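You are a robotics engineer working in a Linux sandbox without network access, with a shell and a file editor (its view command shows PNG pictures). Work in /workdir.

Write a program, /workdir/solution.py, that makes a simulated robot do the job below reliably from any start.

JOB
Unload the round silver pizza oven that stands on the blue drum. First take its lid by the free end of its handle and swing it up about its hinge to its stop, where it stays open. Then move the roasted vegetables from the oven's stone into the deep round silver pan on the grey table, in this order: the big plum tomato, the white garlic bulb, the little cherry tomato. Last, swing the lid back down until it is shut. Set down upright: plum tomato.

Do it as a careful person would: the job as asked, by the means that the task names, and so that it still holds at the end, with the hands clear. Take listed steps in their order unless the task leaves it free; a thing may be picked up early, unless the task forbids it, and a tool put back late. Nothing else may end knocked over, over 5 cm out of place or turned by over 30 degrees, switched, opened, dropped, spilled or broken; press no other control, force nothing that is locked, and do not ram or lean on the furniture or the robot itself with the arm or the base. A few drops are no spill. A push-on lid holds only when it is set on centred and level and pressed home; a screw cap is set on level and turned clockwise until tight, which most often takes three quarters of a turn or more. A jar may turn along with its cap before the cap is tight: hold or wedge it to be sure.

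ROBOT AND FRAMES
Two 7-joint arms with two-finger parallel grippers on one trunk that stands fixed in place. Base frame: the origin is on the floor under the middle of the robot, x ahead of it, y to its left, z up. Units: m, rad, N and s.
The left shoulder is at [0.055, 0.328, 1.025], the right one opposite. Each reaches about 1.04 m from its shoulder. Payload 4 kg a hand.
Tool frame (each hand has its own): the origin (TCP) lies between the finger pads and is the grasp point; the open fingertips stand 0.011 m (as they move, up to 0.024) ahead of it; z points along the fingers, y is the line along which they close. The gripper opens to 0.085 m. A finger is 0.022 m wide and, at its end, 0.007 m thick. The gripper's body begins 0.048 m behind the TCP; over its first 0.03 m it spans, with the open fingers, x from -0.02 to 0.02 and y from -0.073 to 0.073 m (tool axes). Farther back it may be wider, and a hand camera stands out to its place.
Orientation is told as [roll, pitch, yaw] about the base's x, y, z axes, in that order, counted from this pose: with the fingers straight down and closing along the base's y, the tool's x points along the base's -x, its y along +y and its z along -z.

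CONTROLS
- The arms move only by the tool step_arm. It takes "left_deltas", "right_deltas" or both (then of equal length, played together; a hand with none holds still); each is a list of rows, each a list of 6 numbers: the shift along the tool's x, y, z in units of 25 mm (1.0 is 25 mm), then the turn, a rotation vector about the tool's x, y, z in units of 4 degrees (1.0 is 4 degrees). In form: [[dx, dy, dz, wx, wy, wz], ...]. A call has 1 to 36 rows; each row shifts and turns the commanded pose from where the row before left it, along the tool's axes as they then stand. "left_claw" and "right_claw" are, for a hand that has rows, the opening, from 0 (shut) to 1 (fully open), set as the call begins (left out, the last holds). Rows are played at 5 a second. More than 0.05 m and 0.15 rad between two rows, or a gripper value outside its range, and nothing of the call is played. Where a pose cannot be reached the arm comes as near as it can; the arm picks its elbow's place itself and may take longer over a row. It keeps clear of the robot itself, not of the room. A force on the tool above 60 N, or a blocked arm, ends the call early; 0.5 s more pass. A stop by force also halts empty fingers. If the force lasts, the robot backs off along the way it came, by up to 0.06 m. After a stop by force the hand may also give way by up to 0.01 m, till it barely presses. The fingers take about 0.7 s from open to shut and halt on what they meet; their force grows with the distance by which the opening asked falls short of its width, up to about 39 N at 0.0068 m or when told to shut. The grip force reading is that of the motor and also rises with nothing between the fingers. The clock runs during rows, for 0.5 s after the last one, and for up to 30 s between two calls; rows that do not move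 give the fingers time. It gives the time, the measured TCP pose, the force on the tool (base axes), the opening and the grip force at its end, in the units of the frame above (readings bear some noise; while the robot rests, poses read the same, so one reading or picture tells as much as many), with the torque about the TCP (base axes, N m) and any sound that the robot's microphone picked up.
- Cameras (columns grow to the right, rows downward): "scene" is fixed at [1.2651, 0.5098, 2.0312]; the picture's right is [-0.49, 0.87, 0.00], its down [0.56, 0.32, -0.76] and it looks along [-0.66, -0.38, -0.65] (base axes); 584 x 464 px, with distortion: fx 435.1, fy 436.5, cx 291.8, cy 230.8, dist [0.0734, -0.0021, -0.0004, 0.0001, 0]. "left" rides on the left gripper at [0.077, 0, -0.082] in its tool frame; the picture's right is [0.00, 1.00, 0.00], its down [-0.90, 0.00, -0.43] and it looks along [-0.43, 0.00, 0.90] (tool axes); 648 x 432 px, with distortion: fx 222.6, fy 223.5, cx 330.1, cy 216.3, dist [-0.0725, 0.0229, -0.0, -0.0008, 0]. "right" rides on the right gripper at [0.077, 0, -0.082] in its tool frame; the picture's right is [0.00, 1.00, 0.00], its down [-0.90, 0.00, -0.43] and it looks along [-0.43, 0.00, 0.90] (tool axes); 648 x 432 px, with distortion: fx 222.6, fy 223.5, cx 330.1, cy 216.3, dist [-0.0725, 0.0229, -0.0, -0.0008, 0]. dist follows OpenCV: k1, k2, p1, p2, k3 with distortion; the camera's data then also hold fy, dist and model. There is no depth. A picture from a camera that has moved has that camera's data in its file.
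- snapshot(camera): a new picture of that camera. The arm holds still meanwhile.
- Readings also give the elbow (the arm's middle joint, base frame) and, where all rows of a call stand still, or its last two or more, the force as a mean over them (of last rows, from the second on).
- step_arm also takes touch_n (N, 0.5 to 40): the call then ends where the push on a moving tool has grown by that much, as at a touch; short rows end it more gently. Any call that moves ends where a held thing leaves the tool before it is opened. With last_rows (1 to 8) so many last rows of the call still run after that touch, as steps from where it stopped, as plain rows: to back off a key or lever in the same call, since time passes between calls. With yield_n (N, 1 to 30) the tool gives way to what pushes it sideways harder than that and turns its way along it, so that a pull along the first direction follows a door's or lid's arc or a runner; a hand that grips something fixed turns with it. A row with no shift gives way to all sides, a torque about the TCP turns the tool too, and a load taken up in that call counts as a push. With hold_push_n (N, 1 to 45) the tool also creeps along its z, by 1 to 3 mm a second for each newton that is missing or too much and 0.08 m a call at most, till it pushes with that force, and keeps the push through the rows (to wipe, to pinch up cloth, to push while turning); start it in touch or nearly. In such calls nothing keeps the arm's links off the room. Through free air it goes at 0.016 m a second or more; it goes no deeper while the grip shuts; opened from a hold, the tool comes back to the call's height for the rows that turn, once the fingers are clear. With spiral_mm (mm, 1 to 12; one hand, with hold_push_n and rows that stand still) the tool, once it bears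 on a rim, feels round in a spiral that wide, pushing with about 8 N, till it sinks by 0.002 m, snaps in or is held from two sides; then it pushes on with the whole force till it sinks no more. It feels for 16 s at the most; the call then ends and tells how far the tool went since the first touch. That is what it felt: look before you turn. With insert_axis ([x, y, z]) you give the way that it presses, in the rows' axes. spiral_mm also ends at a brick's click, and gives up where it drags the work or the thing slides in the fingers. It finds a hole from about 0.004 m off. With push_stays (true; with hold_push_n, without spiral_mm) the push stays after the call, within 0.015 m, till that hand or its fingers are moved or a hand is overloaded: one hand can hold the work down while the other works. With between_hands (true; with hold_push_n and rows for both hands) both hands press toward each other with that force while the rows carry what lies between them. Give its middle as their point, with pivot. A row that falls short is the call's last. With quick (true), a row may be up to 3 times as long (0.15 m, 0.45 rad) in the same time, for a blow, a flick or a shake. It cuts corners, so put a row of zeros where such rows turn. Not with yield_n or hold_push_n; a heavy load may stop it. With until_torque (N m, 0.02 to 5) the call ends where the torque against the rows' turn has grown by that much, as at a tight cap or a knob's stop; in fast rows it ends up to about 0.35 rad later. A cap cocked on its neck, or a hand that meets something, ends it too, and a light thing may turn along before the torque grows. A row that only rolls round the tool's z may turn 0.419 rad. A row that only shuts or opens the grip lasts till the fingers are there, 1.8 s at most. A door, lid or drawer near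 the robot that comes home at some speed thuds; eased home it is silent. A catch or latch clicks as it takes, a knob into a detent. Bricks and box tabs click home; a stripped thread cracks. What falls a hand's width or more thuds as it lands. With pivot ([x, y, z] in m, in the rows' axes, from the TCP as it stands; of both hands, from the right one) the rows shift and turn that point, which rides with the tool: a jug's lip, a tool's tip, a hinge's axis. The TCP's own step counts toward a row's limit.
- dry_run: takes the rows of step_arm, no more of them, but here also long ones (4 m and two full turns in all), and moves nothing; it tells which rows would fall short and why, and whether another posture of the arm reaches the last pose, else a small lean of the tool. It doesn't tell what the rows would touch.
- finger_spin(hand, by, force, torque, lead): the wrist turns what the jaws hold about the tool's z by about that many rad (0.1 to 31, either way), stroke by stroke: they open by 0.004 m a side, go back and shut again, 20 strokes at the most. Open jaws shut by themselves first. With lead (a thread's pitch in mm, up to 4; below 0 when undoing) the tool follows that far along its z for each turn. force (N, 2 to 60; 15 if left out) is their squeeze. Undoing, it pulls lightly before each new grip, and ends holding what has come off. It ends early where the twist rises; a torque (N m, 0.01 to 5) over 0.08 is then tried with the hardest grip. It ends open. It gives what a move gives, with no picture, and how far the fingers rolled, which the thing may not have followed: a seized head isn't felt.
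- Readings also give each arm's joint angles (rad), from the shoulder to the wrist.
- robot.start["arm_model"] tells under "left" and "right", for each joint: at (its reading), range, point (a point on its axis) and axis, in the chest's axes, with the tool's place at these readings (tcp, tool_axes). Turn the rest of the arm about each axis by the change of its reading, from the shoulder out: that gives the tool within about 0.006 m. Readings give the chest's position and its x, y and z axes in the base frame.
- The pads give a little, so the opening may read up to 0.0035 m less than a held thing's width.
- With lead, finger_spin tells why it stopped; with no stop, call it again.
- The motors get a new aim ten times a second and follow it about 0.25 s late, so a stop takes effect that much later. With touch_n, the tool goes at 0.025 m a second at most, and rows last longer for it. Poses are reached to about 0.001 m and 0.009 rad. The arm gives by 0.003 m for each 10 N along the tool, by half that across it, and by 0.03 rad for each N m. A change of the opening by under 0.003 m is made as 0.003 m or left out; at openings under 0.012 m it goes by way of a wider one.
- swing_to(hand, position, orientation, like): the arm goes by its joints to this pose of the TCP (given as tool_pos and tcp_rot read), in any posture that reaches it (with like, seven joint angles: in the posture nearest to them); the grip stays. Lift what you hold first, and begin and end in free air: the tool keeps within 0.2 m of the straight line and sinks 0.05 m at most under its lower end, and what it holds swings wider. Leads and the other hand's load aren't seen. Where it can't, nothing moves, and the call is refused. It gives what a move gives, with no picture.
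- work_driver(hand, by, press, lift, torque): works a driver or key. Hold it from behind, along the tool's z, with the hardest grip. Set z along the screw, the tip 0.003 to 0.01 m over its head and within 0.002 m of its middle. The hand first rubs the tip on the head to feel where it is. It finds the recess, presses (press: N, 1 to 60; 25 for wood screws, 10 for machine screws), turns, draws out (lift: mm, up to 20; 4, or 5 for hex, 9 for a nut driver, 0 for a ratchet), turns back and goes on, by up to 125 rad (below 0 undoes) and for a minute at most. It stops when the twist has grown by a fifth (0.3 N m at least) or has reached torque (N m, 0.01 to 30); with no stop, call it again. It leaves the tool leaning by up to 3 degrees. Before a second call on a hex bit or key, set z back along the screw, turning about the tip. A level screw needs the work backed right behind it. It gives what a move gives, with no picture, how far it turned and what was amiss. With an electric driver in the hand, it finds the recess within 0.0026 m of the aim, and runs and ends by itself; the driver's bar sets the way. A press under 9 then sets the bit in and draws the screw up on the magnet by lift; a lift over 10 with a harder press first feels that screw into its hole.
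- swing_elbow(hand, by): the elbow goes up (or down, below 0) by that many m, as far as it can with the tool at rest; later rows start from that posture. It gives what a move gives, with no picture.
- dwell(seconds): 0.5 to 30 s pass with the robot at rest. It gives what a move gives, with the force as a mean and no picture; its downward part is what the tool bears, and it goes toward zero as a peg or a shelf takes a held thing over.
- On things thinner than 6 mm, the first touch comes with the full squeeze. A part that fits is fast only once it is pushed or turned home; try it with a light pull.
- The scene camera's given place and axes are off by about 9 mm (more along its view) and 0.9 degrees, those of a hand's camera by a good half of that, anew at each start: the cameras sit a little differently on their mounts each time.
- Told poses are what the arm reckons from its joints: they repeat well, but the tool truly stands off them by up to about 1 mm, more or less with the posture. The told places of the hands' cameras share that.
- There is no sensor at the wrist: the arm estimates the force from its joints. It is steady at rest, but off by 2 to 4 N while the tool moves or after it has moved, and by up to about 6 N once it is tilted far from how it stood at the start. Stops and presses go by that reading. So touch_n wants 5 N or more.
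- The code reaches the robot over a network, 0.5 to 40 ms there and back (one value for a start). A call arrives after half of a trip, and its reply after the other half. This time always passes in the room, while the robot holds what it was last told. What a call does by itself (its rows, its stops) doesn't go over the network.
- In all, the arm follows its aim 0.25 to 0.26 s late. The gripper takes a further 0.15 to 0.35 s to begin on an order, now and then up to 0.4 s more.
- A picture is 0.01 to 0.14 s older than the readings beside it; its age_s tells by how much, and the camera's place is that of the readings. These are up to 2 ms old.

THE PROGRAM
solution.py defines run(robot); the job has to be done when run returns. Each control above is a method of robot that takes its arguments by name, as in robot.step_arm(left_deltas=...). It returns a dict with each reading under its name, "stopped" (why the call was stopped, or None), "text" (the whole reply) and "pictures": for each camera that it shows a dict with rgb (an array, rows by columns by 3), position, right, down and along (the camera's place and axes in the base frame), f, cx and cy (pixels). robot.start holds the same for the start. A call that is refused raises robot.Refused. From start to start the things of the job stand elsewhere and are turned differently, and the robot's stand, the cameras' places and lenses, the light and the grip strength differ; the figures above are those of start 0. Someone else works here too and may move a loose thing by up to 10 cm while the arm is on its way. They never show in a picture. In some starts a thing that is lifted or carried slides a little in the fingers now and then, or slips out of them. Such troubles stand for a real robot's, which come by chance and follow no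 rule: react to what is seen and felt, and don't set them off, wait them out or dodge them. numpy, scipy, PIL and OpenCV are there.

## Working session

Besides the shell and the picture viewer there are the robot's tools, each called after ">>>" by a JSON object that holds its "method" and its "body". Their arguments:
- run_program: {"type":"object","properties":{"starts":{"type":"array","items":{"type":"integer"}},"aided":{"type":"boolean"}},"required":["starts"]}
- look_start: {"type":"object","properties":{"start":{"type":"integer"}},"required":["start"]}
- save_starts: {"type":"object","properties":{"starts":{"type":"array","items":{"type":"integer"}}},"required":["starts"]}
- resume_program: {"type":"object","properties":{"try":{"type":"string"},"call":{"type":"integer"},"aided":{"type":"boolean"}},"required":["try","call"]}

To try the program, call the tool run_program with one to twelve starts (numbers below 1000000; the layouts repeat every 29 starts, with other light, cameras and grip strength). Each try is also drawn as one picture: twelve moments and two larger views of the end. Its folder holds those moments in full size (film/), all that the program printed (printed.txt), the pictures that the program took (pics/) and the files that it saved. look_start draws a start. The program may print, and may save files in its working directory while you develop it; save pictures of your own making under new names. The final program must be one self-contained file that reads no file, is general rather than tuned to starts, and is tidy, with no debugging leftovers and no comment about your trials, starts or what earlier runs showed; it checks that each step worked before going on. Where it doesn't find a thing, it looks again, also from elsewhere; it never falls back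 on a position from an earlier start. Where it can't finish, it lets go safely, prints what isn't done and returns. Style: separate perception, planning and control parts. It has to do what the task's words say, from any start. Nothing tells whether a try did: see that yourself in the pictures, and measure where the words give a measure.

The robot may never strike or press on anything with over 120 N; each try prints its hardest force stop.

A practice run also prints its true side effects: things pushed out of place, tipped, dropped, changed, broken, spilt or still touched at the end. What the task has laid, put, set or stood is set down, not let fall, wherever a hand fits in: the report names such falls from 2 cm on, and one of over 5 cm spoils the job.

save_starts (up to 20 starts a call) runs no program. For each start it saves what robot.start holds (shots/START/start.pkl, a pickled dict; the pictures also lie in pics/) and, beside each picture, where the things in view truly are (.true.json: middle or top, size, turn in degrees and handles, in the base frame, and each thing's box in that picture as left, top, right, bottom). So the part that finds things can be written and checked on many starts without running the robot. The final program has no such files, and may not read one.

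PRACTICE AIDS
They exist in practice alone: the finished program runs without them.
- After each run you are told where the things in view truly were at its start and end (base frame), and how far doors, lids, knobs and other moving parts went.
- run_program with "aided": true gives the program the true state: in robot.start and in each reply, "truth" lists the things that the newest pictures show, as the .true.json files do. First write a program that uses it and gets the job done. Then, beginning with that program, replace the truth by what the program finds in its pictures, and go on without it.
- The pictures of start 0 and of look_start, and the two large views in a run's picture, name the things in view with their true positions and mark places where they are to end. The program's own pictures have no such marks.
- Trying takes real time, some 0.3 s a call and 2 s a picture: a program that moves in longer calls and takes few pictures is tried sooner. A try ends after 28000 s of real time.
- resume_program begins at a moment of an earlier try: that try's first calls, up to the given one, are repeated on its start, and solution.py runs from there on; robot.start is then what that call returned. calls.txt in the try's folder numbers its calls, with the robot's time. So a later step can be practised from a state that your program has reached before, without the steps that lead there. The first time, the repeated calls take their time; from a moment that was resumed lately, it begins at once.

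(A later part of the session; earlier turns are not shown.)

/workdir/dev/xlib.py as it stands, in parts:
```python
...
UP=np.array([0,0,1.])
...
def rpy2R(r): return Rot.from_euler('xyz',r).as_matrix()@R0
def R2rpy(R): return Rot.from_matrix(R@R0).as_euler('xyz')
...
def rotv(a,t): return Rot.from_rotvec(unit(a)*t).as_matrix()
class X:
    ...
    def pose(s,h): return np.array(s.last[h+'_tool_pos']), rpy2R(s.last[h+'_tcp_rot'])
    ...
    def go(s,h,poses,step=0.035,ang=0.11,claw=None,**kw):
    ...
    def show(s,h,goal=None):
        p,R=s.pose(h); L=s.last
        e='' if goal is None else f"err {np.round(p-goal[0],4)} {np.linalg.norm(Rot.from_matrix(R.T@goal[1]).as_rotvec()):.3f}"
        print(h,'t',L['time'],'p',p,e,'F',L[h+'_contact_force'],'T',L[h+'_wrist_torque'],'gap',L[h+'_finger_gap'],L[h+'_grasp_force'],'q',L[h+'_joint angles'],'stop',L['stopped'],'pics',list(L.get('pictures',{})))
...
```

View /tmp/m.png

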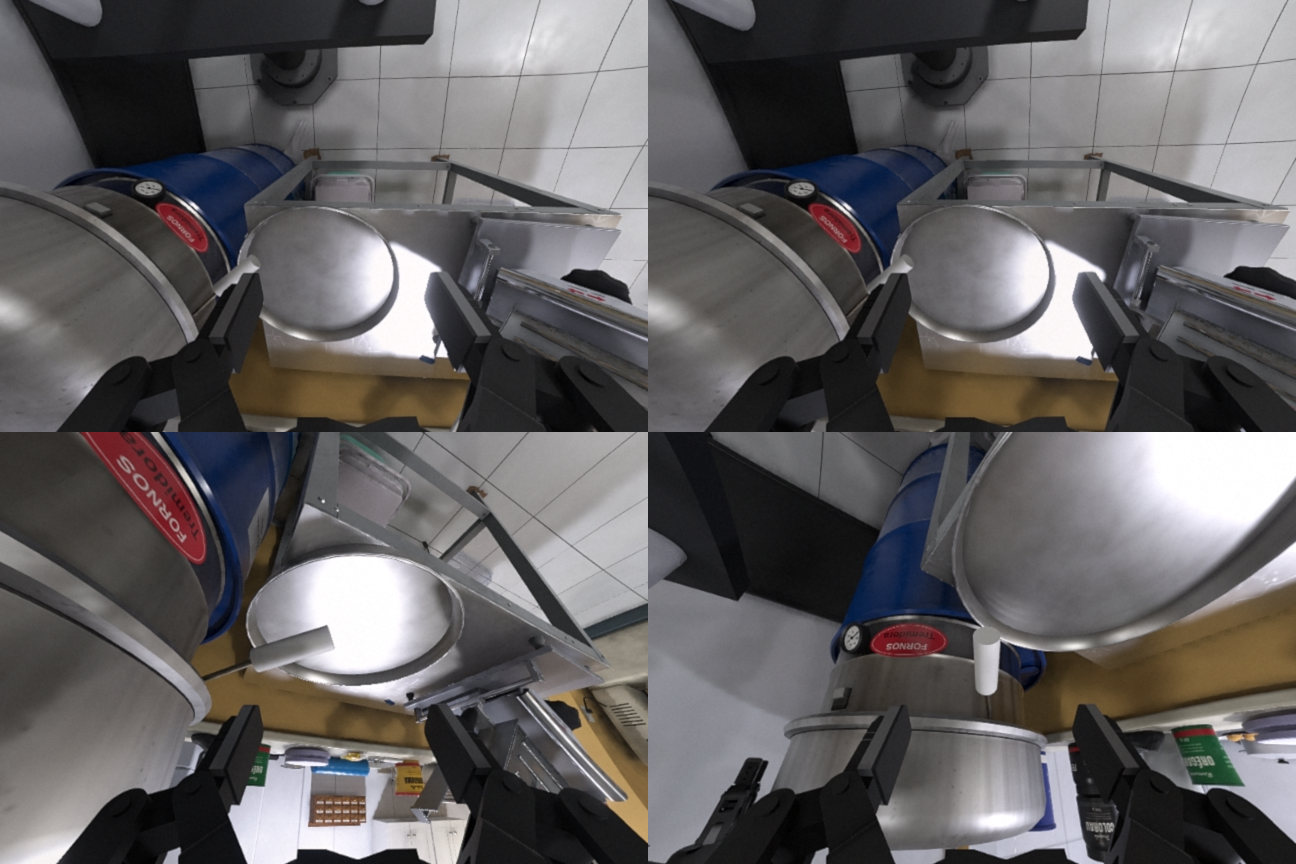

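```bash
cd /workdir; cat > dev/cam.py <<'E'
import numpy as np, json, cv2
from PIL import Image, ImageDraw
class Cam:
    def __init__(s,d):
        s.p=np.array(d['position'],float); A=np.array([d['right'],d['down'],d['along']],float)
        u,_,vt=np.linalg.svd(A); s.R=u@vt
        s.K=np.array([[d['f'],0,d['cx']],[0,d.get('fy',d['f']),d['cy']],[0,0,1]]); s.d=np.array(d.get('dist',[0]*5),float)
        s.rgb=d.get('rgb')
    def proj(s,P):
        c=(np.asarray(P,float)-s.p)@s.R.T
        x=c[...,0]/c[...,2]; y=c[...,1]/c[...,2]; r2=x*x+y*y; k1,k2,p1,p2,k3=s.d
        g=1+k1*r2+k2*r2**2+k3*r2**3
        xd=x*g+2*p1*x*y+p2*(r2+2*x*x); yd=y*g+p1*(r2+2*y*y)+2*p2*x*y
        return np.stack([s.K[0,0]*xd+s.K[0,2],s.K[1,1]*yd+s.K[1,2]],-1)
    def ray(s,uv):
        uv=np.asarray(uv,float).reshape(-1,1,2)
        n=cv2.undistortPointsIter(uv,s.K,s.d,None,None,(3,50,1e-10)).reshape(-1,2)
        v=np.c_[n,np.ones(len(n))]@s.R
        return v/np.linalg.norm(v,axis=1,keepdims=True)
    def onz(s,uv,z):
        v=s.ray(uv); return s.p+v*((z-s.p[2])/v[:,2])[:,None]
def load(base):
    d=json.load(open(base+'.json')); d['rgb']=np.array(Image.open(base+'.png').convert('RGB')); return Cam(d)
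def tri(cams,uvs):
    A=np.zeros((3,3));b=np.zeros(3)
    for c,uv in zip(cams,uvs):
        v=c.ray(uv)[0]; M=np.eye(3)-np.outer(v,v); A+=M; b+=M@c.p
    P=np.linalg.solve(A,b); return P,[np.round(c.proj(P)-uv,1) for c,uv in zip(cams,uvs)]
def zoom(c,box,k=5,curves=(),grid=True):
    x0,y0,x1,y1=box
    im=Image.fromarray(c.rgb).crop(box).resize((int((x1-x0)*k),int((y1-y0)*k)),Image.BICUBIC); d=ImageDraw.Draw(im)
    if grid:
        st=10 if k>=4 else 50
        for x in range((x0//st+1)*st,x1,st): d.line([((x-x0+.5)*k,0),((x-x0+.5)*k,6)],fill='yellow'); d.text(((x-x0+.5)*k-8,8),str(x),fill='yellow')
        for y in range((y0//st+1)*st,y1,st): d.line([(0,(y-y0+.5)*k),(6,(y-y0+.5)*k)],fill='yellow'); d.text((8,(y-y0+.5)*k-5),str(y),fill='yellow')
    for P,col in curves:
        P=np.atleast_2d(P); z=(P-c.p)@c.R[2]
        uv=(c.proj(P)-[x0,y0]+.5)*k
        for (u,v),zz in zip(uv,z):
            if zz>0.01 and abs(u)<1e4 and abs(v)<1e4: d.ellipse([u-1,v-1,u+1,v+1],fill=col)
    return im
def sheet(ims,cols,out='/tmp/m.png'):
    w=max(i.width for i in ims); h=max(i.height for i in ims)
    W=Image.new('RGB',(w*cols,h*((len(ims)+cols-1)//cols)))
    for k,i in enumerate(ims): W.paste(i,((k%cols)*w,(k//cols)*h))
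    W.save(out)
E
cat > /tmp/a.py <<'E'
import sys; sys.path.insert(0,'/workdir/dev')
from cam import *
a=load('runs/003_start0/pics/011_left'); b=load('runs/003_start0/pics/014_left')
H=np.array([0.583,0.089,1.03])
sheet([zoom(a,(195,175,345,275),5,[(H,'red')]),zoom(b,(300,180,390,300),5,[(H,'red')])],2)
E
python3 /tmp/a.py
```

```text
(no output)
```

View /tmp/m.png

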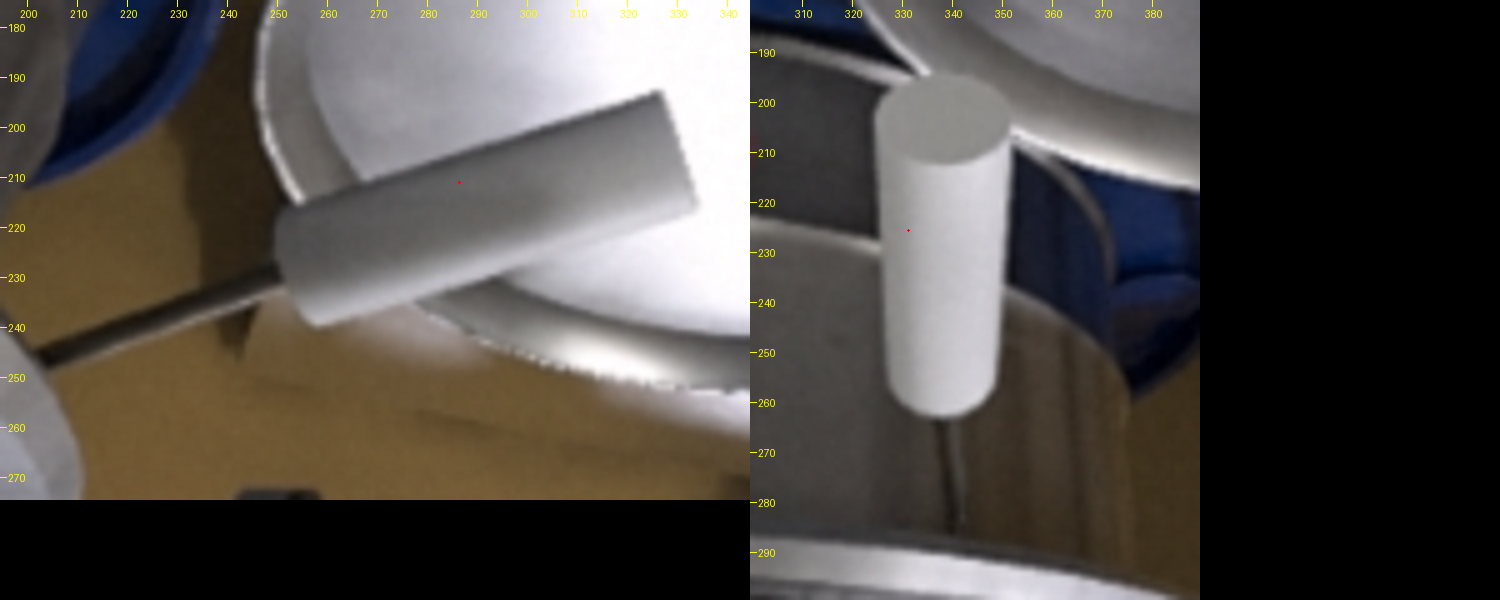

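```bash
cd /workdir; cat > /tmp/a.py <<'E'
import sys; sys.path.insert(0,'/workdir/dev')
from cam import *
a=load('runs/003_start0/pics/011_left'); b=load('runs/003_start0/pics/014_left')
H=np.array([0.583,0.089,1.03]); pv=np.array([0.829,-0.463,1.073]); f=np.array([-0.5907,0.8069,0]); ax=np.array([0.8069,0.5907,0])
def o(P): return np.round([(P-pv)@f,(P-pv)@ax,P[2]],4)
e,r=tri([a,b],[(330.5,204),(338,203.3)]); print(e,o(e),r)
i,r=tri([a,b],[(255.5,228),(337.5,253)]); print(i,o(i),r)
print(np.linalg.norm(e-i),o((e+i)/2),o(H), 'dia',27/222.6*((e-b.p)@b.R[2]), 25/222.6*((e-a.p)@a.R[2]))
E
python3 /tmp/a.py; python3 - <<'E'
import pickle,numpy as np
np.set_printoptions(precision=4,suppress=True,linewidth=200)
for s in (0,1,3,26):
    d=pickle.load(open(f'/workdir/shots/{s}/start.pkl','rb'))
    print(s,d['left_joint angles'],d['right_joint angles'],d['left_tcp_rot'],d['right_tcp_rot'])
    print({k:(v['f'],v['cx'],v['cy'],v['dist'],v['rgb'].shape) for k,v in d['pictures'].items()})
E
```

```text
[0.56001321 0.12864763 1.02667098] [0.6363 0.1324 1.0267] [array([-1.5,  3.3]), array([-1.7, -3.5])]
[0.6109809  0.06321241 1.0458626 ] [0.5534 0.1349 1.0459] [array([-0.6,  1.7]), array([-0.5, -1.5])]
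0.0851339629106083 [0.5948 0.1337 1.0363] [0.5907 0.1276 1.03  ] dia 0.025818082103177365 0.02638467738255243
0 [-1.861, -0.255, -1.456, 1.567, -0.255, 1.604, -2.742] [-1.915, -0.384, -1.332, 1.569, -0.375, 1.658, -2.576] [0.0, 0.0, 0.0] [-0.002, -0.004, 0.0]
{'scene': (435.1, 291.8, 230.8, array([ 0.0734, -0.0021, -0.0004,  0.0001,  0.    ]), (464, 584, 3)), 'right': (222.6, 330.1, 216.3, array([-0.0725,  0.0229, -0.    , -0.0008,  0.    ]), (432, 648, 3)), 'left': (222.6, 330.1, 216.3, array([-0.0725,  0.0229, -0.    , -0.0008,  0.    ]), (432, 648, 3))}
1 [-1.859, -0.255, -1.456, 1.566, -0.255, 1.602, -2.74] [0.202, 0.37, 0.888, 1.246, -0.284, 1.651, -2.512] [0.0, -0.002, -0.002] [-0.002, 0.0, 0.002]
{'scene': (553.9, 291.8, 230.8, array([ 0.0734, -0.0021, -0.0004,  0.0001,  0.    ]), (464, 584, 3)), 'right': (222.6, 330.1, 216.3, array([-0.0725,  0.0229, -0.    , -0.0008,  0.    ]), (432, 648, 3)), 'left': (222.6, 330.1, 216.3, array([-0.0725,  0.0229, -0.    , -0.0008,  0.    ]), (432, 648, 3))}
3 [-0.826, 0.389, -0.747, 1.204, -2.88, -1.641, 0.134] [0.55, 0.361, 0.88, 1.253, -0.278, 1.648, -2.868] [0.0, -0.002, 0.0] [0.0, -0.002, 0.0]
{'scene': (400.0, 291.8, 230.8, array([ 0.0734, -0.0021, -0.0004,  0.0001,  0.    ]), (464, 584, 3)), 'right': (222.6, 330.1, 216.3, array([-0.0725,  0.0229, -0.    , -0.0008,  0.    ]), (432, 648, 3)), 'left': (222.6, 330.1, 216.3, array([-0.0725,  0.0229, -0.    , -0.0008,  0.    ]), (432, 648, 3))}
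26 [-1.145, 0.571, -1.888, 1.567, 0.548, 1.744, 2.45] [-0.937, 0.112, 0.724, 1.171, -0.079, 1.883, -1.508] [0.0, 0.001, -0.003] [-0.002, 0.0, 0.0]
{'scene': (479.1, 291.8, 230.8, array([ 0.0734, -0.0021, -0.0004,  0.0001,  0.    ]), (464, 584, 3)), 'right': (222.6, 330.1, 216.3, array([-0.0725,  0.0229, -0.    , -0.0008,  0.    ]), (432, 648, 3)), 'left': (222.6, 330.1, 216.3, array([-0.0725,  0.0229, -0.    , -0.0008,  0.    ]), (432, 648, 3))}
```

```bash
cd /workdir; cat > /tmp/a.py <<'E'
import sys,pickle; sys.path.insert(0,'/workdir/dev')
from cam import *
from xlib import *
ims=[]
for s,h in [(18,'right'),(25,'left'),(23,'right'),(19,'left'),(4,'left'),(24,'right')]:
    d=pickle.load(open(f'shots/{s}/start.pkl','rb')); c=Cam(d['pictures']['scene'])
    p=np.array(d[h+'_tool_pos']); R=rpy2R(d[h+'_tcp_rot'])
    u,v=c.proj(p+[0,0,0.13]).astype(int)
    P=[p+R@[0,0,-z] for z in (0,.05,.1,.15,.2,.25,.31)]
    Q=[p+R@[x,0,-z] for z in (.082,.15,.2) for x in (0.05,0.077,0.1)]
    ims.append(zoom(c,(u-65,v-75,u+65,v+75),3.6,[(np.array(P),'red'),(np.array(Q),'lime')],grid=False))
sheet(ims,3)
E
python3 /tmp/a.py
```

```text
(no output)
```

View /tmp/m.png

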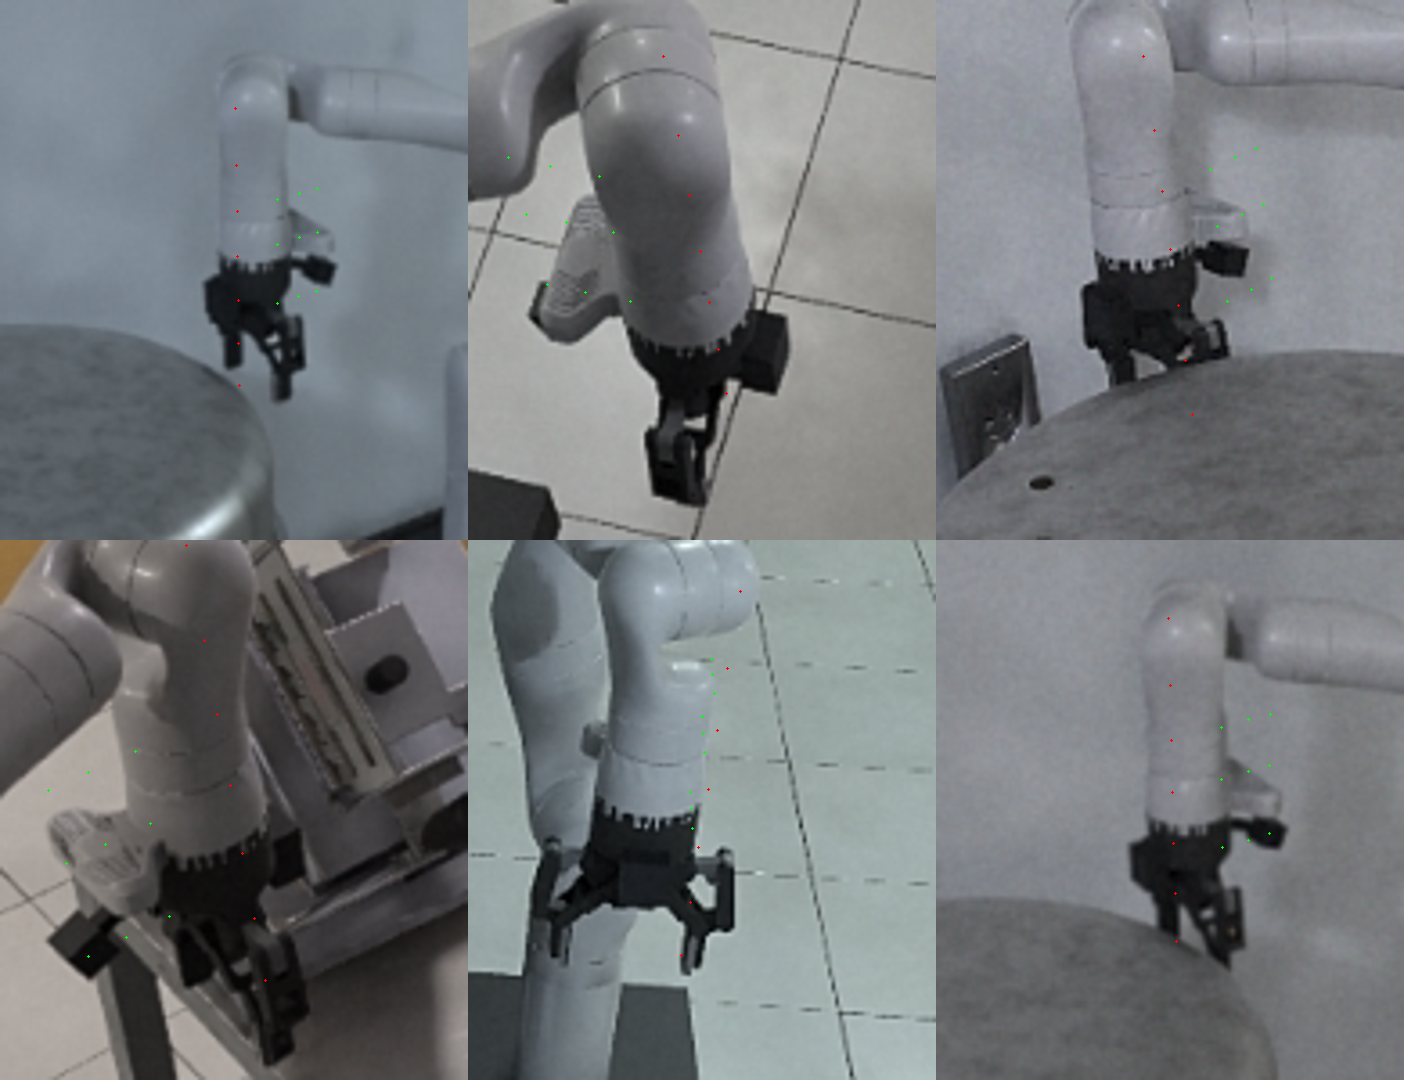

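```bash
cd /workdir; cat > dev/kin.py <<'E'
import numpy as np
from scipy.spatial.transform import Rotation as Rot
class Kin:
    def __init__(s,start,h):
        m=start['arm_model'][h]; C=np.array(start['chest axes']).T; c=np.array(start['chest position'])
        s.at=np.array(m['at']); s.lo,s.hi=np.array(m['range']).T
        s.pt=np.array(m['point'])@C.T+c; ax=np.array(m['axis'])@C.T; s.ax=ax/np.linalg.norm(ax,axis=1,keepdims=True)
        s.tcp=C@np.array(m['tcp'])+c; s.R=C@Rot.from_matrix(np.array(m['tool_axes']).T).as_matrix()
        s.K=np.array([np.cross(np.eye(3),a) for a in s.ax]); s.K2=s.K@s.K
    def fk(s,q):
        q=np.atleast_2d(q); n=len(q); d=q-s.at
        R=np.tile(np.eye(3),(n,1,1)); t=np.zeros((n,3)); P=np.empty((n,7,3)); A=np.empty((n,7,3))
        for i in range(7):
            P[:,i]=R@s.pt[i]+t; A[:,i]=R@s.ax[i]
            R=R@(np.eye(3)+np.sin(d[:,i])[:,None,None]*s.K[i]+(1-np.cos(d[:,i]))[:,None,None]*s.K2[i])
            t=P[:,i]-R@s.pt[i]
        return R@s.tcp+t,R@s.R,P,A
    def jac(s,p,P,A): return np.concatenate([np.cross(A,p[:,None]-P),A],2).transpose(0,2,1)
    def ik(s,q,p,R,it=8,m=0.0):
        q=np.atleast_2d(q).copy()
        for k in range(it):
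            a,B,P,A=s.fk(q); J=s.jac(a,P,A)
            e=np.concatenate([p-a,Rot.from_matrix(R@B.transpose(0,2,1)).as_rotvec()],1)
            dq=(J.transpose(0,2,1)@np.linalg.solve(J@J.transpose(0,2,1)+1e-4*np.eye(6),e[...,None]))[...,0]
            dq*=np.minimum(1,0.5/np.maximum(np.abs(dq).max(1),1e-9))[:,None]
            q=np.clip(q+dq,s.lo+m,s.hi-m)
        a,B,P,A=s.fk(q)
        return q,np.linalg.norm(p-a,axis=1)+0.3*np.linalg.norm(Rot.from_matrix(R@B.transpose(0,2,1)).as_rotvec(),axis=1)
E
cat > dev/e2.py <<'E'
def run(robot):
    x=X(robot); rng=np.random.default_rng(0); log=[]
    def rec(tag): log.append((tag,{k:v for k,v in x.last.items() if k not in('pictures','truth')}))
    h='left'; rec('s')
    p0,R0_=x.pose(h)
    way=[(p0+[0,0,.15],rotv([0,1,0],-0.5)@R0_),(p0+[0.3,-0.1,.3],rotv([0,1,0],-1.2)@R0_),(p0+[0.35,-0.4,.45],rotv(UP,-0.6)@rotv([0,1,0],-1.6)@R0_),
         (p0+[0.2,-0.2,.2],rotv(UP,-0.6)@rotv([0,1,0],-0.8)@R0_),(p0+[0.1,-0.2,.0],rotv(UP,0.5)@rotv([0,1,0],-0.3)@R0_),(p0+[0,0,0.0],R0_)]
    for k,w in enumerate(way):
        rows=x.rows(h,[w]); n=4
        for i in range(0,len(rows),n):
            x.last=robot.step_arm(left_deltas=rows[i:i+n]); rec(f'm{k}')
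        x.show(h,w)
    for i in range(3):
        x.last=robot.step_arm(left_deltas=[[0]*6]*5); rec('still'); x.show(h)
    x.last=robot.swing_elbow(hand=h,by=-0.1); rec('elbow'); x.show(h); print(x.last['text'][:300])
    for i in range(2):
        x.last=robot.step_arm(left_deltas=[[0]*6]*5); rec('still'); x.show(h)
    for k,w in enumerate(way):
        x.go(h,[w]); rec(f'n{k}')
    K=Kin(robot.start,h)
    q=np.array([0.0,0.3,0.0,1.2,0.0,1.2,0.0]); 
    for q in [[-0.2,-0.3,-2.8,1.2,0,1.0,0],[0.2,0.3,0,1.2,0,1.0,0],[-1.5,-0.3,-1.5,1.2,0,1.0,-1.0],[-1.5,-0.3,-1.5,1.2,0,1.0,1.5]]:
        p,R,P,A=K.fk(np.array(q)); print('to',p,R[0][:,2])
        try:
            x.last=robot.swing_to(hand=h,position=p[0].tolist(),orientation=R2rpy(R[0]).tolist(),like=q); rec('swing'); x.show(h,(p[0],R[0])); print([l for l in x.last['text'].split('\n') if not l.startswith(('left_','right_','chest'))])
        except robot.Refused as e: print('refused',e)
    pickle.dump(log,open('log.pkl','wb'))
E
cat dev/xlib.py dev/kin.py dev/e2.py > solution.py
```

```text
(no output)
```

>>> {"method": "run_program", "body": {"starts": [0]}}

```text
start 0: the program ran to its end; ended at 76 s after 32 calls; force stops 0; side effects: none; picture: runs/004_start0/film.png
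truly, at the start (base frame, m): pizza oven lid middle [0.665, -0.239, 1.183], turned to -0.0 degrees (shut 0.0, open 58.0); deep pizza pan middle [0.672, 0.21, 0.92], turned -145.0 degrees; oven thermometer needle middle [0.453, -0.126, 0.928], turned to 13.0 degrees (shut 0.0, open 250.0); slicer carriage middle [0.684, 0.514, 1.09], slid to 0.0 (shut 0.0, open 0.13); oven gas knob middle [0.582, -0.611, 0.949], turned to -0.0 degrees (shut 0.0, open 180.0); slicer gauge plate middle [0.63, 0.633, 1.069], slid to 0.0 (shut 0.0, open 0.008); slicer food pusher middle [0.714, 0.583, 1.102], slid to -0.0 (shut 0.0, open 0.15); crumpled paper towel middle [0.665, -0.518, 0.872], its own corners [[0.614, -0.485, 0.869], [0.607, -0.536, 0.869], [0.715, -0.552, 0.869], [0.723, -0.501, 0.868]], 99% lying open; slicer thickness knob middle [0.615, 0.693, 1.011], turned to 0.0 degrees (shut 0.0, open 180.0)
truly, at the end (base frame, m): pizza oven lid middle [0.665, -0.239, 1.183], turned to -0.0 degrees (shut 0.0, open 58.0); deep pizza pan middle [0.672, 0.21, 0.92], turned -145.0 degrees; oven thermometer needle middle [0.453, -0.126, 0.928], turned to 13.0 degrees (shut 0.0, open 250.0); oven gas knob middle [0.582, -0.611, 0.949], turned to -0.0 degrees (shut 0.0, open 180.0); slicer carriage middle [0.684, 0.514, 1.09], slid to 0.0 (shut 0.0, open 0.13); crumpled paper towel middle [0.665, -0.518, 0.872], its own corners [[0.614, -0.485, 0.869], [0.607, -0.536, 0.869], [0.715, -0.552, 0.869], [0.723, -0.501, 0.868]], 99% lying open
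truly, parts that move: pizza oven lid turns from 0 (shut) to 58 (open) degrees: -0 at the start, -0 to -0 on the way, -0 at the end; oven thermometer needle turns from 0 (shut) to 250 (open) degrees: 13 at the start, 13 to 13 on the way, 13 at the end; slicer carriage slides from 0 (shut) to 130 (open) mm: 0 at the start, 0 to 0 on the way, 0 at the end; oven gas knob turns from 0 (shut) to 180 (open) degrees: -0 at the start, -0 to -0 on the way, -0 at the end; slicer gauge plate slides from 0 (shut) to 8 (open) mm: 0 at the start, 0 to 0 on the way, 0 at the end; slicer food pusher slides from 0 (shut) to 150 (open) mm: -0 at the start, -0 to -0 on the way, -0 at the end; slicer thickness knob turns from 0 (shut) to 180 (open) degrees: 0 at the start, 0 to 0 on the way, 0 at the end
852 0.1 q [-2.262, -0.846, -0.918, 1.573, -0.73, 2.046, -1.976] stop None pics []
left t 30.3 p [0.3735 0.3347 1.2802] err [ 0.     -0.0007  0.0008] 0.001 F [-1.2, 0.8, -1.2] T [0.09, -0.18, -0.18] gap 0.0852 0.1 q [-1.688, -0.539, -0.557, 1.447, -0.763, 1.831, -2.307] stop None pics []
left t 32.8 p [0.6738 0.2366 1.4291] err [ 0.0003  0.0012 -0.0003] 0.004 F [-2.9, 3.8, -2.9] T [0.11, -0.48, -0.59] gap 0.0852 0.0 q [-2.061, -0.656, -1.058, 1.136, -1.347, 1.173, -2.623] stop None pics []
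left t 35.3 p [ 0.7236 -0.0643  1.5789] err [ 0.0001  0.0003 -0.0005] 0.004 F [-4.2, 2.2, -0.9] T [0.42, 0.0, -0.1] gap 0.0852 0.1 q [-2.377, -0.689, -1.461, 0.443, -1.833, 0.899, -2.704] stop None pics []
left t 38.0 p [0.5736 0.1353 1.3291] err [ 0.0001 -0.0001 -0.0003] 0.008 F [-1.3, 0.8, -2.1] T [0.17, -0.51, -0.09] gap 0.0852 0.1 q [-2.051, -0.538, -1.232, 1.131, -1.314, 1.667, -2.251] stop None pics []
left t 40.7 p [0.4772 0.1368 1.1367] err [0.0037 0.0014 0.0073] 0.049 F [-1.0, 1.6, -0.5] T [-0.01, -0.15, -0.03] gap 0.0852 0.1 q [-1.963, -1.103, -0.785, 1.354, -1.166, 2.047, -3.061] stop None pics []
left t 42.6 p [0.3729 0.336  1.1296] err [-0.0006  0.0006  0.0002] 0.010 F [-0.6, -1.5, -0.8] T [0.36, -0.04, 0.12] gap 0.0852 0.1 q [-2.079, -0.623, -1.124, 1.573, -0.581, 1.831, -2.26] stop None pics []
to [[-0.49430649  0.05648661  1.20920329]] [-0.48899802 -0.37554563 -0.78730326]
left t 51.8 p [-0.4943  0.0571  1.2094] err [0.     0.0006 0.0002] 0.003 F [0.9, 1.2, -1.9] T [-0.06, 0.24, 0.03] gap 0.0852 0.0 q [-0.159, -0.305, -2.74, 1.197, -0.031, 1.004, 0.021] stop None pics []
['time: 51.8']
to [[0.67026064 0.20475136 1.20115244]] [ 0.58645624 -0.11876993 -0.8012258 ]
left t 63.3 p [0.6706 0.2043 1.201 ] err [ 0.0003 -0.0005 -0.0002] 0.006 F [-1.3, 1.7, -2.2] T [0.11, -0.42, -0.16] gap 0.0852 0.0 q [0.213, 0.298, 0.019, 1.203, -0.009, 0.997, 0.0] stop None pics []
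['time: 63.3']
to [[0.58387229 0.2126206  1.36923886]] [ 0.82059455  0.17096538 -0.54533974]
left t 68.3 p [0.5844 0.2117 1.3693] err [ 0.0005 -0.0009  0.0001] 0.003 F [-2.5, 0.9, -1.1] T [0.13, -0.18, -0.32] gap 0.0852 0.1 q [-1.51, -0.312, -1.492, 1.194, -0.021, 1.007, -0.988] stop None pics []
['time: 68.3']
to [[0.58381624 0.21258842 1.36914443]] [ 0.82059458  0.17096527 -0.54533972]
left t 76.1 p [0.5841 0.2127 1.3689] err [ 0.0003  0.0001 -0.0002] 0.006 F [-3.7, 1.7, -1.0] T [0.06, -0.35, -0.43] gap 0.0852 0.1 q [-1.504, -0.29, -1.522, 1.196, 0.019, 1.005, 1.492] stop None pics []
['time: 76.1']
```

```bash
cd /workdir; cat > /tmp/a.py <<'E'
import sys,pickle; sys.path.insert(0,'/workdir/dev')
from kin import *; from xlib import *
np.set_printoptions(precision=3,suppress=True,linewidth=200)
st=pickle.load(open('shots/0/start.pkl','rb')); K=Kin(st,'left')
log=pickle.load(open('runs/004_start0/log.pkl','rb'))
prev=None
for tag,L in log:
    q=np.array(L['left_joint angles']); p=np.array(L['left_tool_pos']); R=rpy2R(L['left_tcp_rot'])
    a,B,P,A=K.fk(q); s=''
    if prev is not None and tag[0] in 'mns' and tag!='swing':
        q0,p0,Q0=prev; qq=q0; rv=Rot.from_matrix(Q0.T@R).as_rotvec()
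        for t in np.linspace(0,1,21)[1:]:
            qq,e=K.ik(qq,p0+t*(p-p0),Q0@Rot.from_rotvec(rv*t).as_matrix(),3)
        s=f'minnorm-real {qq[0]-q}  elbow d {K.fk(qq)[2][0,3]-P[0,3]}'
    print(tag,q,'fk',np.round(np.linalg.norm(a[0]-p),4),P[0,3],s)
    prev=q,p,R
E
python3 /tmp/a.py
```

```text
s [-1.861 -0.255 -1.456  1.567 -0.255  1.604 -2.742] fk 0.0004 [0.081 0.219 1.43 ] 
m0 [-1.377 -0.405 -0.654  1.47  -0.503  1.66  -2.55 ] fk 0.0006 [0.021 0.165 1.41 ] minnorm-real [ 0.026  0.008  0.003  0.001  0.014 -0.009 -0.015]  elbow d [-0.004  0.004  0.001]
m0 [-1.33  -0.433 -0.536  1.449 -0.567  1.663 -2.517] fk 0.0008 [0.011 0.157 1.405] minnorm-real [-0.003 -0.    -0.001 -0.002 -0.002  0.001  0.002]  elbow d [ 0.001 -0.    -0.   ]
m1 [-1.466 -0.4   -0.822  1.323 -0.693  1.386 -2.681] fk 0.0004 [0.035 0.163 1.411] minnorm-real [ 0.008  0.004 -0.     0.001  0.007 -0.006 -0.004]  elbow d [-0.001  0.002  0.001]
m1 [-1.758 -0.405 -1.208  1.201 -0.792  1.061 -2.77 ] fk 0.0005 [0.082 0.16  1.409] minnorm-real [-0.003 -0.005  0.006  0.001 -0.013  0.004  0.006]  elbow d [ 0.001 -0.002 -0.001]
m1 [-1.941 -0.454 -1.379  1.131 -0.899  0.909 -2.768] fk 0.0006 [0.119 0.149 1.4  ] minnorm-real [ 0.001  0.001  0.001  0.001  0.    -0.001  0.001]  elbow d [-0.  0.  0.]
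m2 [-1.998 -0.457 -1.557  0.988 -1.073  0.829 -2.698] fk 0.0002 [0.128 0.151 1.4  ] minnorm-real [-0.     0.005 -0.01   0.001  0.011 -0.006 -0.004]  elbow d [-0.001  0.002  0.001]
m2 [-2.224 -0.532 -1.784  0.707 -1.328  0.805 -2.632] fk 0.0008 [0.182 0.148 1.384] minnorm-real [-0.002  0.003 -0.015 -0.001  0.014 -0.005 -0.002]  elbow d [-0.     0.001  0.001]
m2 [-2.398 -0.614 -1.881  0.45  -1.463  0.796 -2.674] fk 0.0007 [0.233 0.152 1.365] minnorm-real [-0.004  0.001 -0.01  -0.002  0.006 -0.001  0.001]  elbow d [0.    0.001 0.   ]
m3 [-2.176 -0.44  -1.815  0.829 -1.255  1.028 -2.51 ] fk 0.0005 [0.154 0.17  1.403] minnorm-real [ 0.005 -0.006  0.022  0.    -0.017  0.009  0.002]  elbow d [ 0.001 -0.002 -0.001]
m3 [-2.033 -0.342 -1.696  1.028 -1.044  1.239 -2.44 ] fk 0.0011 [0.114 0.193 1.419] minnorm-real [-0.006  0.006 -0.02   0.     0.016 -0.009 -0.005]  elbow d [-0.     0.002  0.001]
m3 [-2.005 -0.302 -1.66   1.122 -0.88   1.386 -2.4  ] fk 0.0005 [0.104 0.206 1.425] minnorm-real [-0.002 -0.007  0.013 -0.003 -0.013  0.009  0.006]  elbow d [ 0.001 -0.002 -0.001]
m4 [-1.676 -0.433 -1.375  1.281 -0.719  1.342 -2.822] fk 0.0006 [0.068 0.148 1.404] minnorm-real [-0.003 -0.008  0.009  0.    -0.012  0.006  0.008]  elbow d [ 0.001 -0.003 -0.001]
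m4 [-1.737 -0.759 -1.134  1.339 -0.873  1.606 -3.063] fk 0.0006 [0.099 0.039 1.326] minnorm-real [ 0.016  0.031 -0.041 -0.002  0.042 -0.033  0.009]  elbow d [-0.006  0.009  0.009]
m4 [-1.963 -1.112 -0.778  1.363 -1.175  2.047 -3.061] fk 0.0004 [ 0.198 -0.023  1.207] minnorm-real [ 0.04   0.041 -0.068 -0.002  0.058 -0.068  0.007]  elbow d [-0.017  0.002  0.015]
m5 [-1.953 -0.801 -1.007  1.536 -0.799  1.874 -2.59 ] fk 0.0009 [0.166 0.043 1.314] minnorm-real [-0.101 -0.112  0.12   0.001 -0.096  0.138  0.125]  elbow d [ 0.043 -0.014 -0.035]
m5 [-2.082 -0.625 -1.124  1.571 -0.579  1.833 -2.257] fk 0.0007 [0.175 0.107 1.363] minnorm-real [-0.001 -0.001 -0.    -0.    -0.002  0.     0.002]  elbow d [ 0. -0. -0.]
still [-2.08  -0.63  -1.122  1.571 -0.579  1.833 -2.26 ] fk 0.0008 [0.175 0.105 1.361] minnorm-real [-0.001  0.    -0.002 -0.002 -0.001  0.    -0.001]  elbow d [0. 0. 0.]
still [-2.08  -0.63  -1.122  1.571 -0.579  1.833 -2.26 ] fk 0.0008 [0.175 0.105 1.361] minnorm-real [-0.001  0.    -0.002 -0.002 -0.001  0.001 -0.   ]  elbow d [0. 0. 0.]
still [-2.08  -0.63  -1.122  1.571 -0.579  1.833 -2.26 ] fk 0.0008 [0.175 0.105 1.361] minnorm-real [-0.001  0.    -0.002 -0.002 -0.001  0.001 -0.   ]  elbow d [0. 0. 0.]
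elbow [-2.264 -0.846 -0.918  1.573 -0.73   2.046 -1.976] fk 0.0003 [0.257 0.08  1.3  ] 
still [-2.262 -0.846 -0.918  1.573 -0.73   2.046 -1.976] fk 0.0006 [0.257 0.08  1.3  ] minnorm-real [ 0.001  0.004 -0.006 -0.002  0.003 -0.004 -0.006]  elbow d [-0.001  0.001  0.001]
still [-2.262 -0.846 -0.918  1.573 -0.73   2.046 -1.976] fk 0.0006 [0.257 0.08  1.3  ] minnorm-real [ 0.001  0.004 -0.006 -0.001  0.003 -0.004 -0.006]  elbow d [-0.001  0.001  0.001]
n0 [-1.688 -0.539 -0.557  1.447 -0.763  1.831 -2.307] fk 0.0007 [0.079 0.112 1.384] minnorm-real [-0.314 -0.108  0.046  0.001 -0.174  0.211  0.196]  elbow d [ 0.082 -0.017 -0.025]
n1 [-2.061 -0.656 -1.058  1.136 -1.347  1.173 -2.623] fk 0.0007 [0.175 0.096 1.355] minnorm-real [-0.005 -0.003  0.002 -0.003 -0.005  0.004 -0.003]  elbow d [ 0.002 -0.    -0.001]
n2 [-2.377 -0.689 -1.461  0.443 -1.833  0.899 -2.704] fk 0.0007 [0.249 0.133 1.346] minnorm-real [-0.002 -0.001 -0.001 -0.003  0.002  0.001 -0.002]  elbow d [ 0.001  0.    -0.   ]
n3 [-2.051 -0.538 -1.232  1.131 -1.314  1.667 -2.251] fk 0.0003 [0.153 0.13  1.383] minnorm-real [ 0.004  0.005 -0.006  0.003  0.007 -0.008  0.   ]  elbow d [-0.002  0.001  0.001]
n4 [-1.963 -1.103 -0.785  1.354 -1.166  2.047 -3.061] fk 0.0005 [ 0.197 -0.022  1.211] minnorm-real [ 0.069  0.076 -0.124 -0.002  0.104 -0.118  0.007]  elbow d [-0.03   0.005  0.028]
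n5 [-2.079 -0.623 -1.124  1.573 -0.581  1.831 -2.26 ] fk 0.0007 [0.174 0.107 1.363] minnorm-real [-0.095 -0.118  0.107 -0.    -0.087  0.108  0.151]  elbow d [ 0.043 -0.019 -0.032]
swing [-0.159 -0.305 -2.74   1.197 -0.031  1.004  0.021] fk 0.0008 [-0.07   0.327  1.425] 
swing [ 0.213  0.298  0.019  1.203 -0.009  0.997  0.   ] fk 0.0007 [0.182 0.309 1.427] 
swing [-1.51  -0.312 -1.492  1.194 -0.021  1.007 -0.988] fk 0.0006 [0.04  0.196 1.423] 
swing [-1.504 -0.29  -1.522  1.196  0.019  1.005  1.492] fk 0.0016 [0.04  0.205 1.426] 
```

```bash
cd /workdir; cat > dev/room.py <<'E'
import sys,pickle,glob; sys.path.insert(0,'/workdir/dev')
from cam import *
def starts(): return sorted(int(p.split('/')[-1]) for p in glob.glob('/workdir/shots/*'))
def truth(s):
    T={}
    for c in ('left','right','scene'):
        T.update({x['name']:x for x in json.load(open(f'/workdir/shots/{s}/pics/000_{c}.true.json'))['things']})
    return T
def roomT(s):
    """room -> base: R,t"""
    l=truth(s)['pizza oven lid']; c=np.array(l['centre']); f=c-l['pivot']; yaw=np.arctan2(f[1],f[0])-np.radians(126.21)
    yaw=np.round(yaw/(np.pi/4))*np.pi/4
    return np.array([[np.cos(yaw),-np.sin(yaw),0],[np.sin(yaw),np.cos(yaw),0],[0,0,1]]),np.array([c[0],c[1],0])
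def rcam(s,name='scene'):
    d=pickle.load(open(f'/workdir/shots/{s}/start.pkl','rb')); c=Cam(d['pictures'][name]); R,t=roomT(s)
    c.p=R.T@(c.p-t); c.R=c.R@R; return c
E
cat > /tmp/a.py <<'E'
import sys; sys.path.insert(0,'/workdir/dev')
from room import *
seen={}
for s in starts():
    R,t=roomT(s)
    for n,x in truth(s).items():
        seen.setdefault(n,[]).append((s,np.round(R.T@(np.array(x['centre'])-t),3),x.get('size'),x.get('foot_top_z')))
for n,v in seen.items():
    P=np.array([a[1] for a in v]); print(n,len(v),P.min(0),P.max(0),v[0][2],v[0][3])
E
python3 /tmp/a.py
```

```text
pizza oven lid 40 [0.    0.    1.183] [0.    0.    1.183] None None
deep pizza pan 40 [-0.108  0.384  0.92 ] [0.146 0.533 0.92 ] [0.36, 0.351, 0.031] [0.905, 0.936]
oven thermometer needle 21 [-0.212  0.113  0.928] [-0.212  0.115  0.928] None None
slicer carriage 39 [0.019 0.753 1.09 ] [0.019 0.753 1.09 ] None None
oven gas knob 30 [-0.083 -0.372  0.949] [-0.083 -0.371  0.949] None None
slicer gauge plate 34 [-0.035  0.872  1.069] [-0.034  0.873  1.069] None None
slicer food pusher 23 [0.049 0.822 1.102] [0.049 0.824 1.102] None None
crumpled paper towel 23 [ 0.    -0.279  0.872] [ 0.    -0.279  0.872] None None
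slicer thickness knob 15 [-0.05   0.932  1.011] [-0.05   0.932  1.011] None None
round kitchen scale 5 [0.437 0.527 1.07 ] [0.437 0.527 1.07 ] [0.144, 0.144, 0.041] [1.05, 1.091]
tall oregano tin 5 [0.453 0.377 1.104] [0.453 0.377 1.104] [0.074, 0.072, 0.108] [1.05, 1.158]
shortening tub 5 [ 0.47  -0.156  1.168] [ 0.47  -0.156  1.168] [0.182, 0.182, 0.236] [1.05, 1.285]
potato straws bag 5 [0.402 0.676 1.061] [0.402 0.676 1.061] None None
black padded pouch 5 [0.404 0.27  1.067] [0.404 0.27  1.067] None None
plastic tag 9 [0.276 0.516 0.909] [0.276 0.71  0.909] [0.042, 0.018, 0.008] [0.905, 0.913]
white coffee thermos 5 [0.514 0.277 1.175] [0.514 0.277 1.175] [0.092, 0.12, 0.25] [1.05, 1.3]
blue bag roll 5 [0.53  0.69  1.079] [0.53  0.69  1.079] [0.216, 0.057, 0.06] [1.041, 1.117]
thermos cap 5 [0.517 0.291 1.296] [0.517 0.291 1.296] [0.07, 0.07, 0.016] [1.288, 1.304]
yeast jar 5 [0.437 0.121 1.115] [0.437 0.121 1.115] [0.092, 0.09, 0.131] [1.05, 1.181]
annatto jar 5 [0.437 0.121 1.246] [0.437 0.121 1.246] [0.092, 0.09, 0.131] [1.181, 1.312]
deli slicer frame 6 [0.041 0.876 1.069] [0.041 0.877 1.069] [0.282, 0.387, 0.328] [0.905, 1.233]
oven igniter key 9 [-0.202  0.101  1.026] [-0.202  0.102  1.026] None None
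can opener key 4 [0.434 0.774 1.079] [0.434 0.774 1.079] None None
can opener 4 [0.442 0.826 1.058] [0.442 0.826 1.058] [0.145, 0.04, 0.016] [1.05, 1.066]
```

```bash
cd /workdir; cat >> dev/room.py <<'E'
def circ(c,r,z,n=120):
    t=np.linspace(0,2*np.pi,n); return np.c_[c[0]+r*np.cos(t),c[1]+r*np.sin(t),np.full(n,z)]
def seg(a,b,n=60): return np.linspace(a,b,n)
def box(lo,hi,top=False):
    x0,y0,z0=lo;x1,y1,z1=hi; o=[]
    C=[(x0,y0),(x1,y0),(x1,y1),(x0,y1)]
    for i in range(4):
        a,b=C[i],C[(i+1)%4]; o.append(seg([*a,z1],[*b,z1]))
        if not top: o+= [seg([*a,z0],[*b,z0]),seg([*a,z0],[*a,z1],25)]
    return np.vstack(o)
E
cat > /tmp/a.py <<'E'
import sys; sys.path.insert(0,'/workdir/dev')
from room import *
M=[(circ((0,0),.28,1.065),'red'),(circ((0,0),.22,1.19),'red'),(box((-0.16,0.24,0),(0.37,1.15,.905),True),'lime'),(box((.35,-.45,0),(.6,1.6,1.05),True),'cyan'),
 (box((-.11,.67,.905),(.19,1.08,1.24)),'yellow'),(seg((-1.5,-.45,0),(.35,-.45,0)),'magenta'),(seg((.35,-.45,0),(.35,-.45,2)),'magenta')]
sheet([zoom(rcam(s),(0,0,584,464),1.3,M,False) for s in (2,3,21,119,18,10)],3)
E
python3 /tmp/a.py
```

```text
(no output)
```

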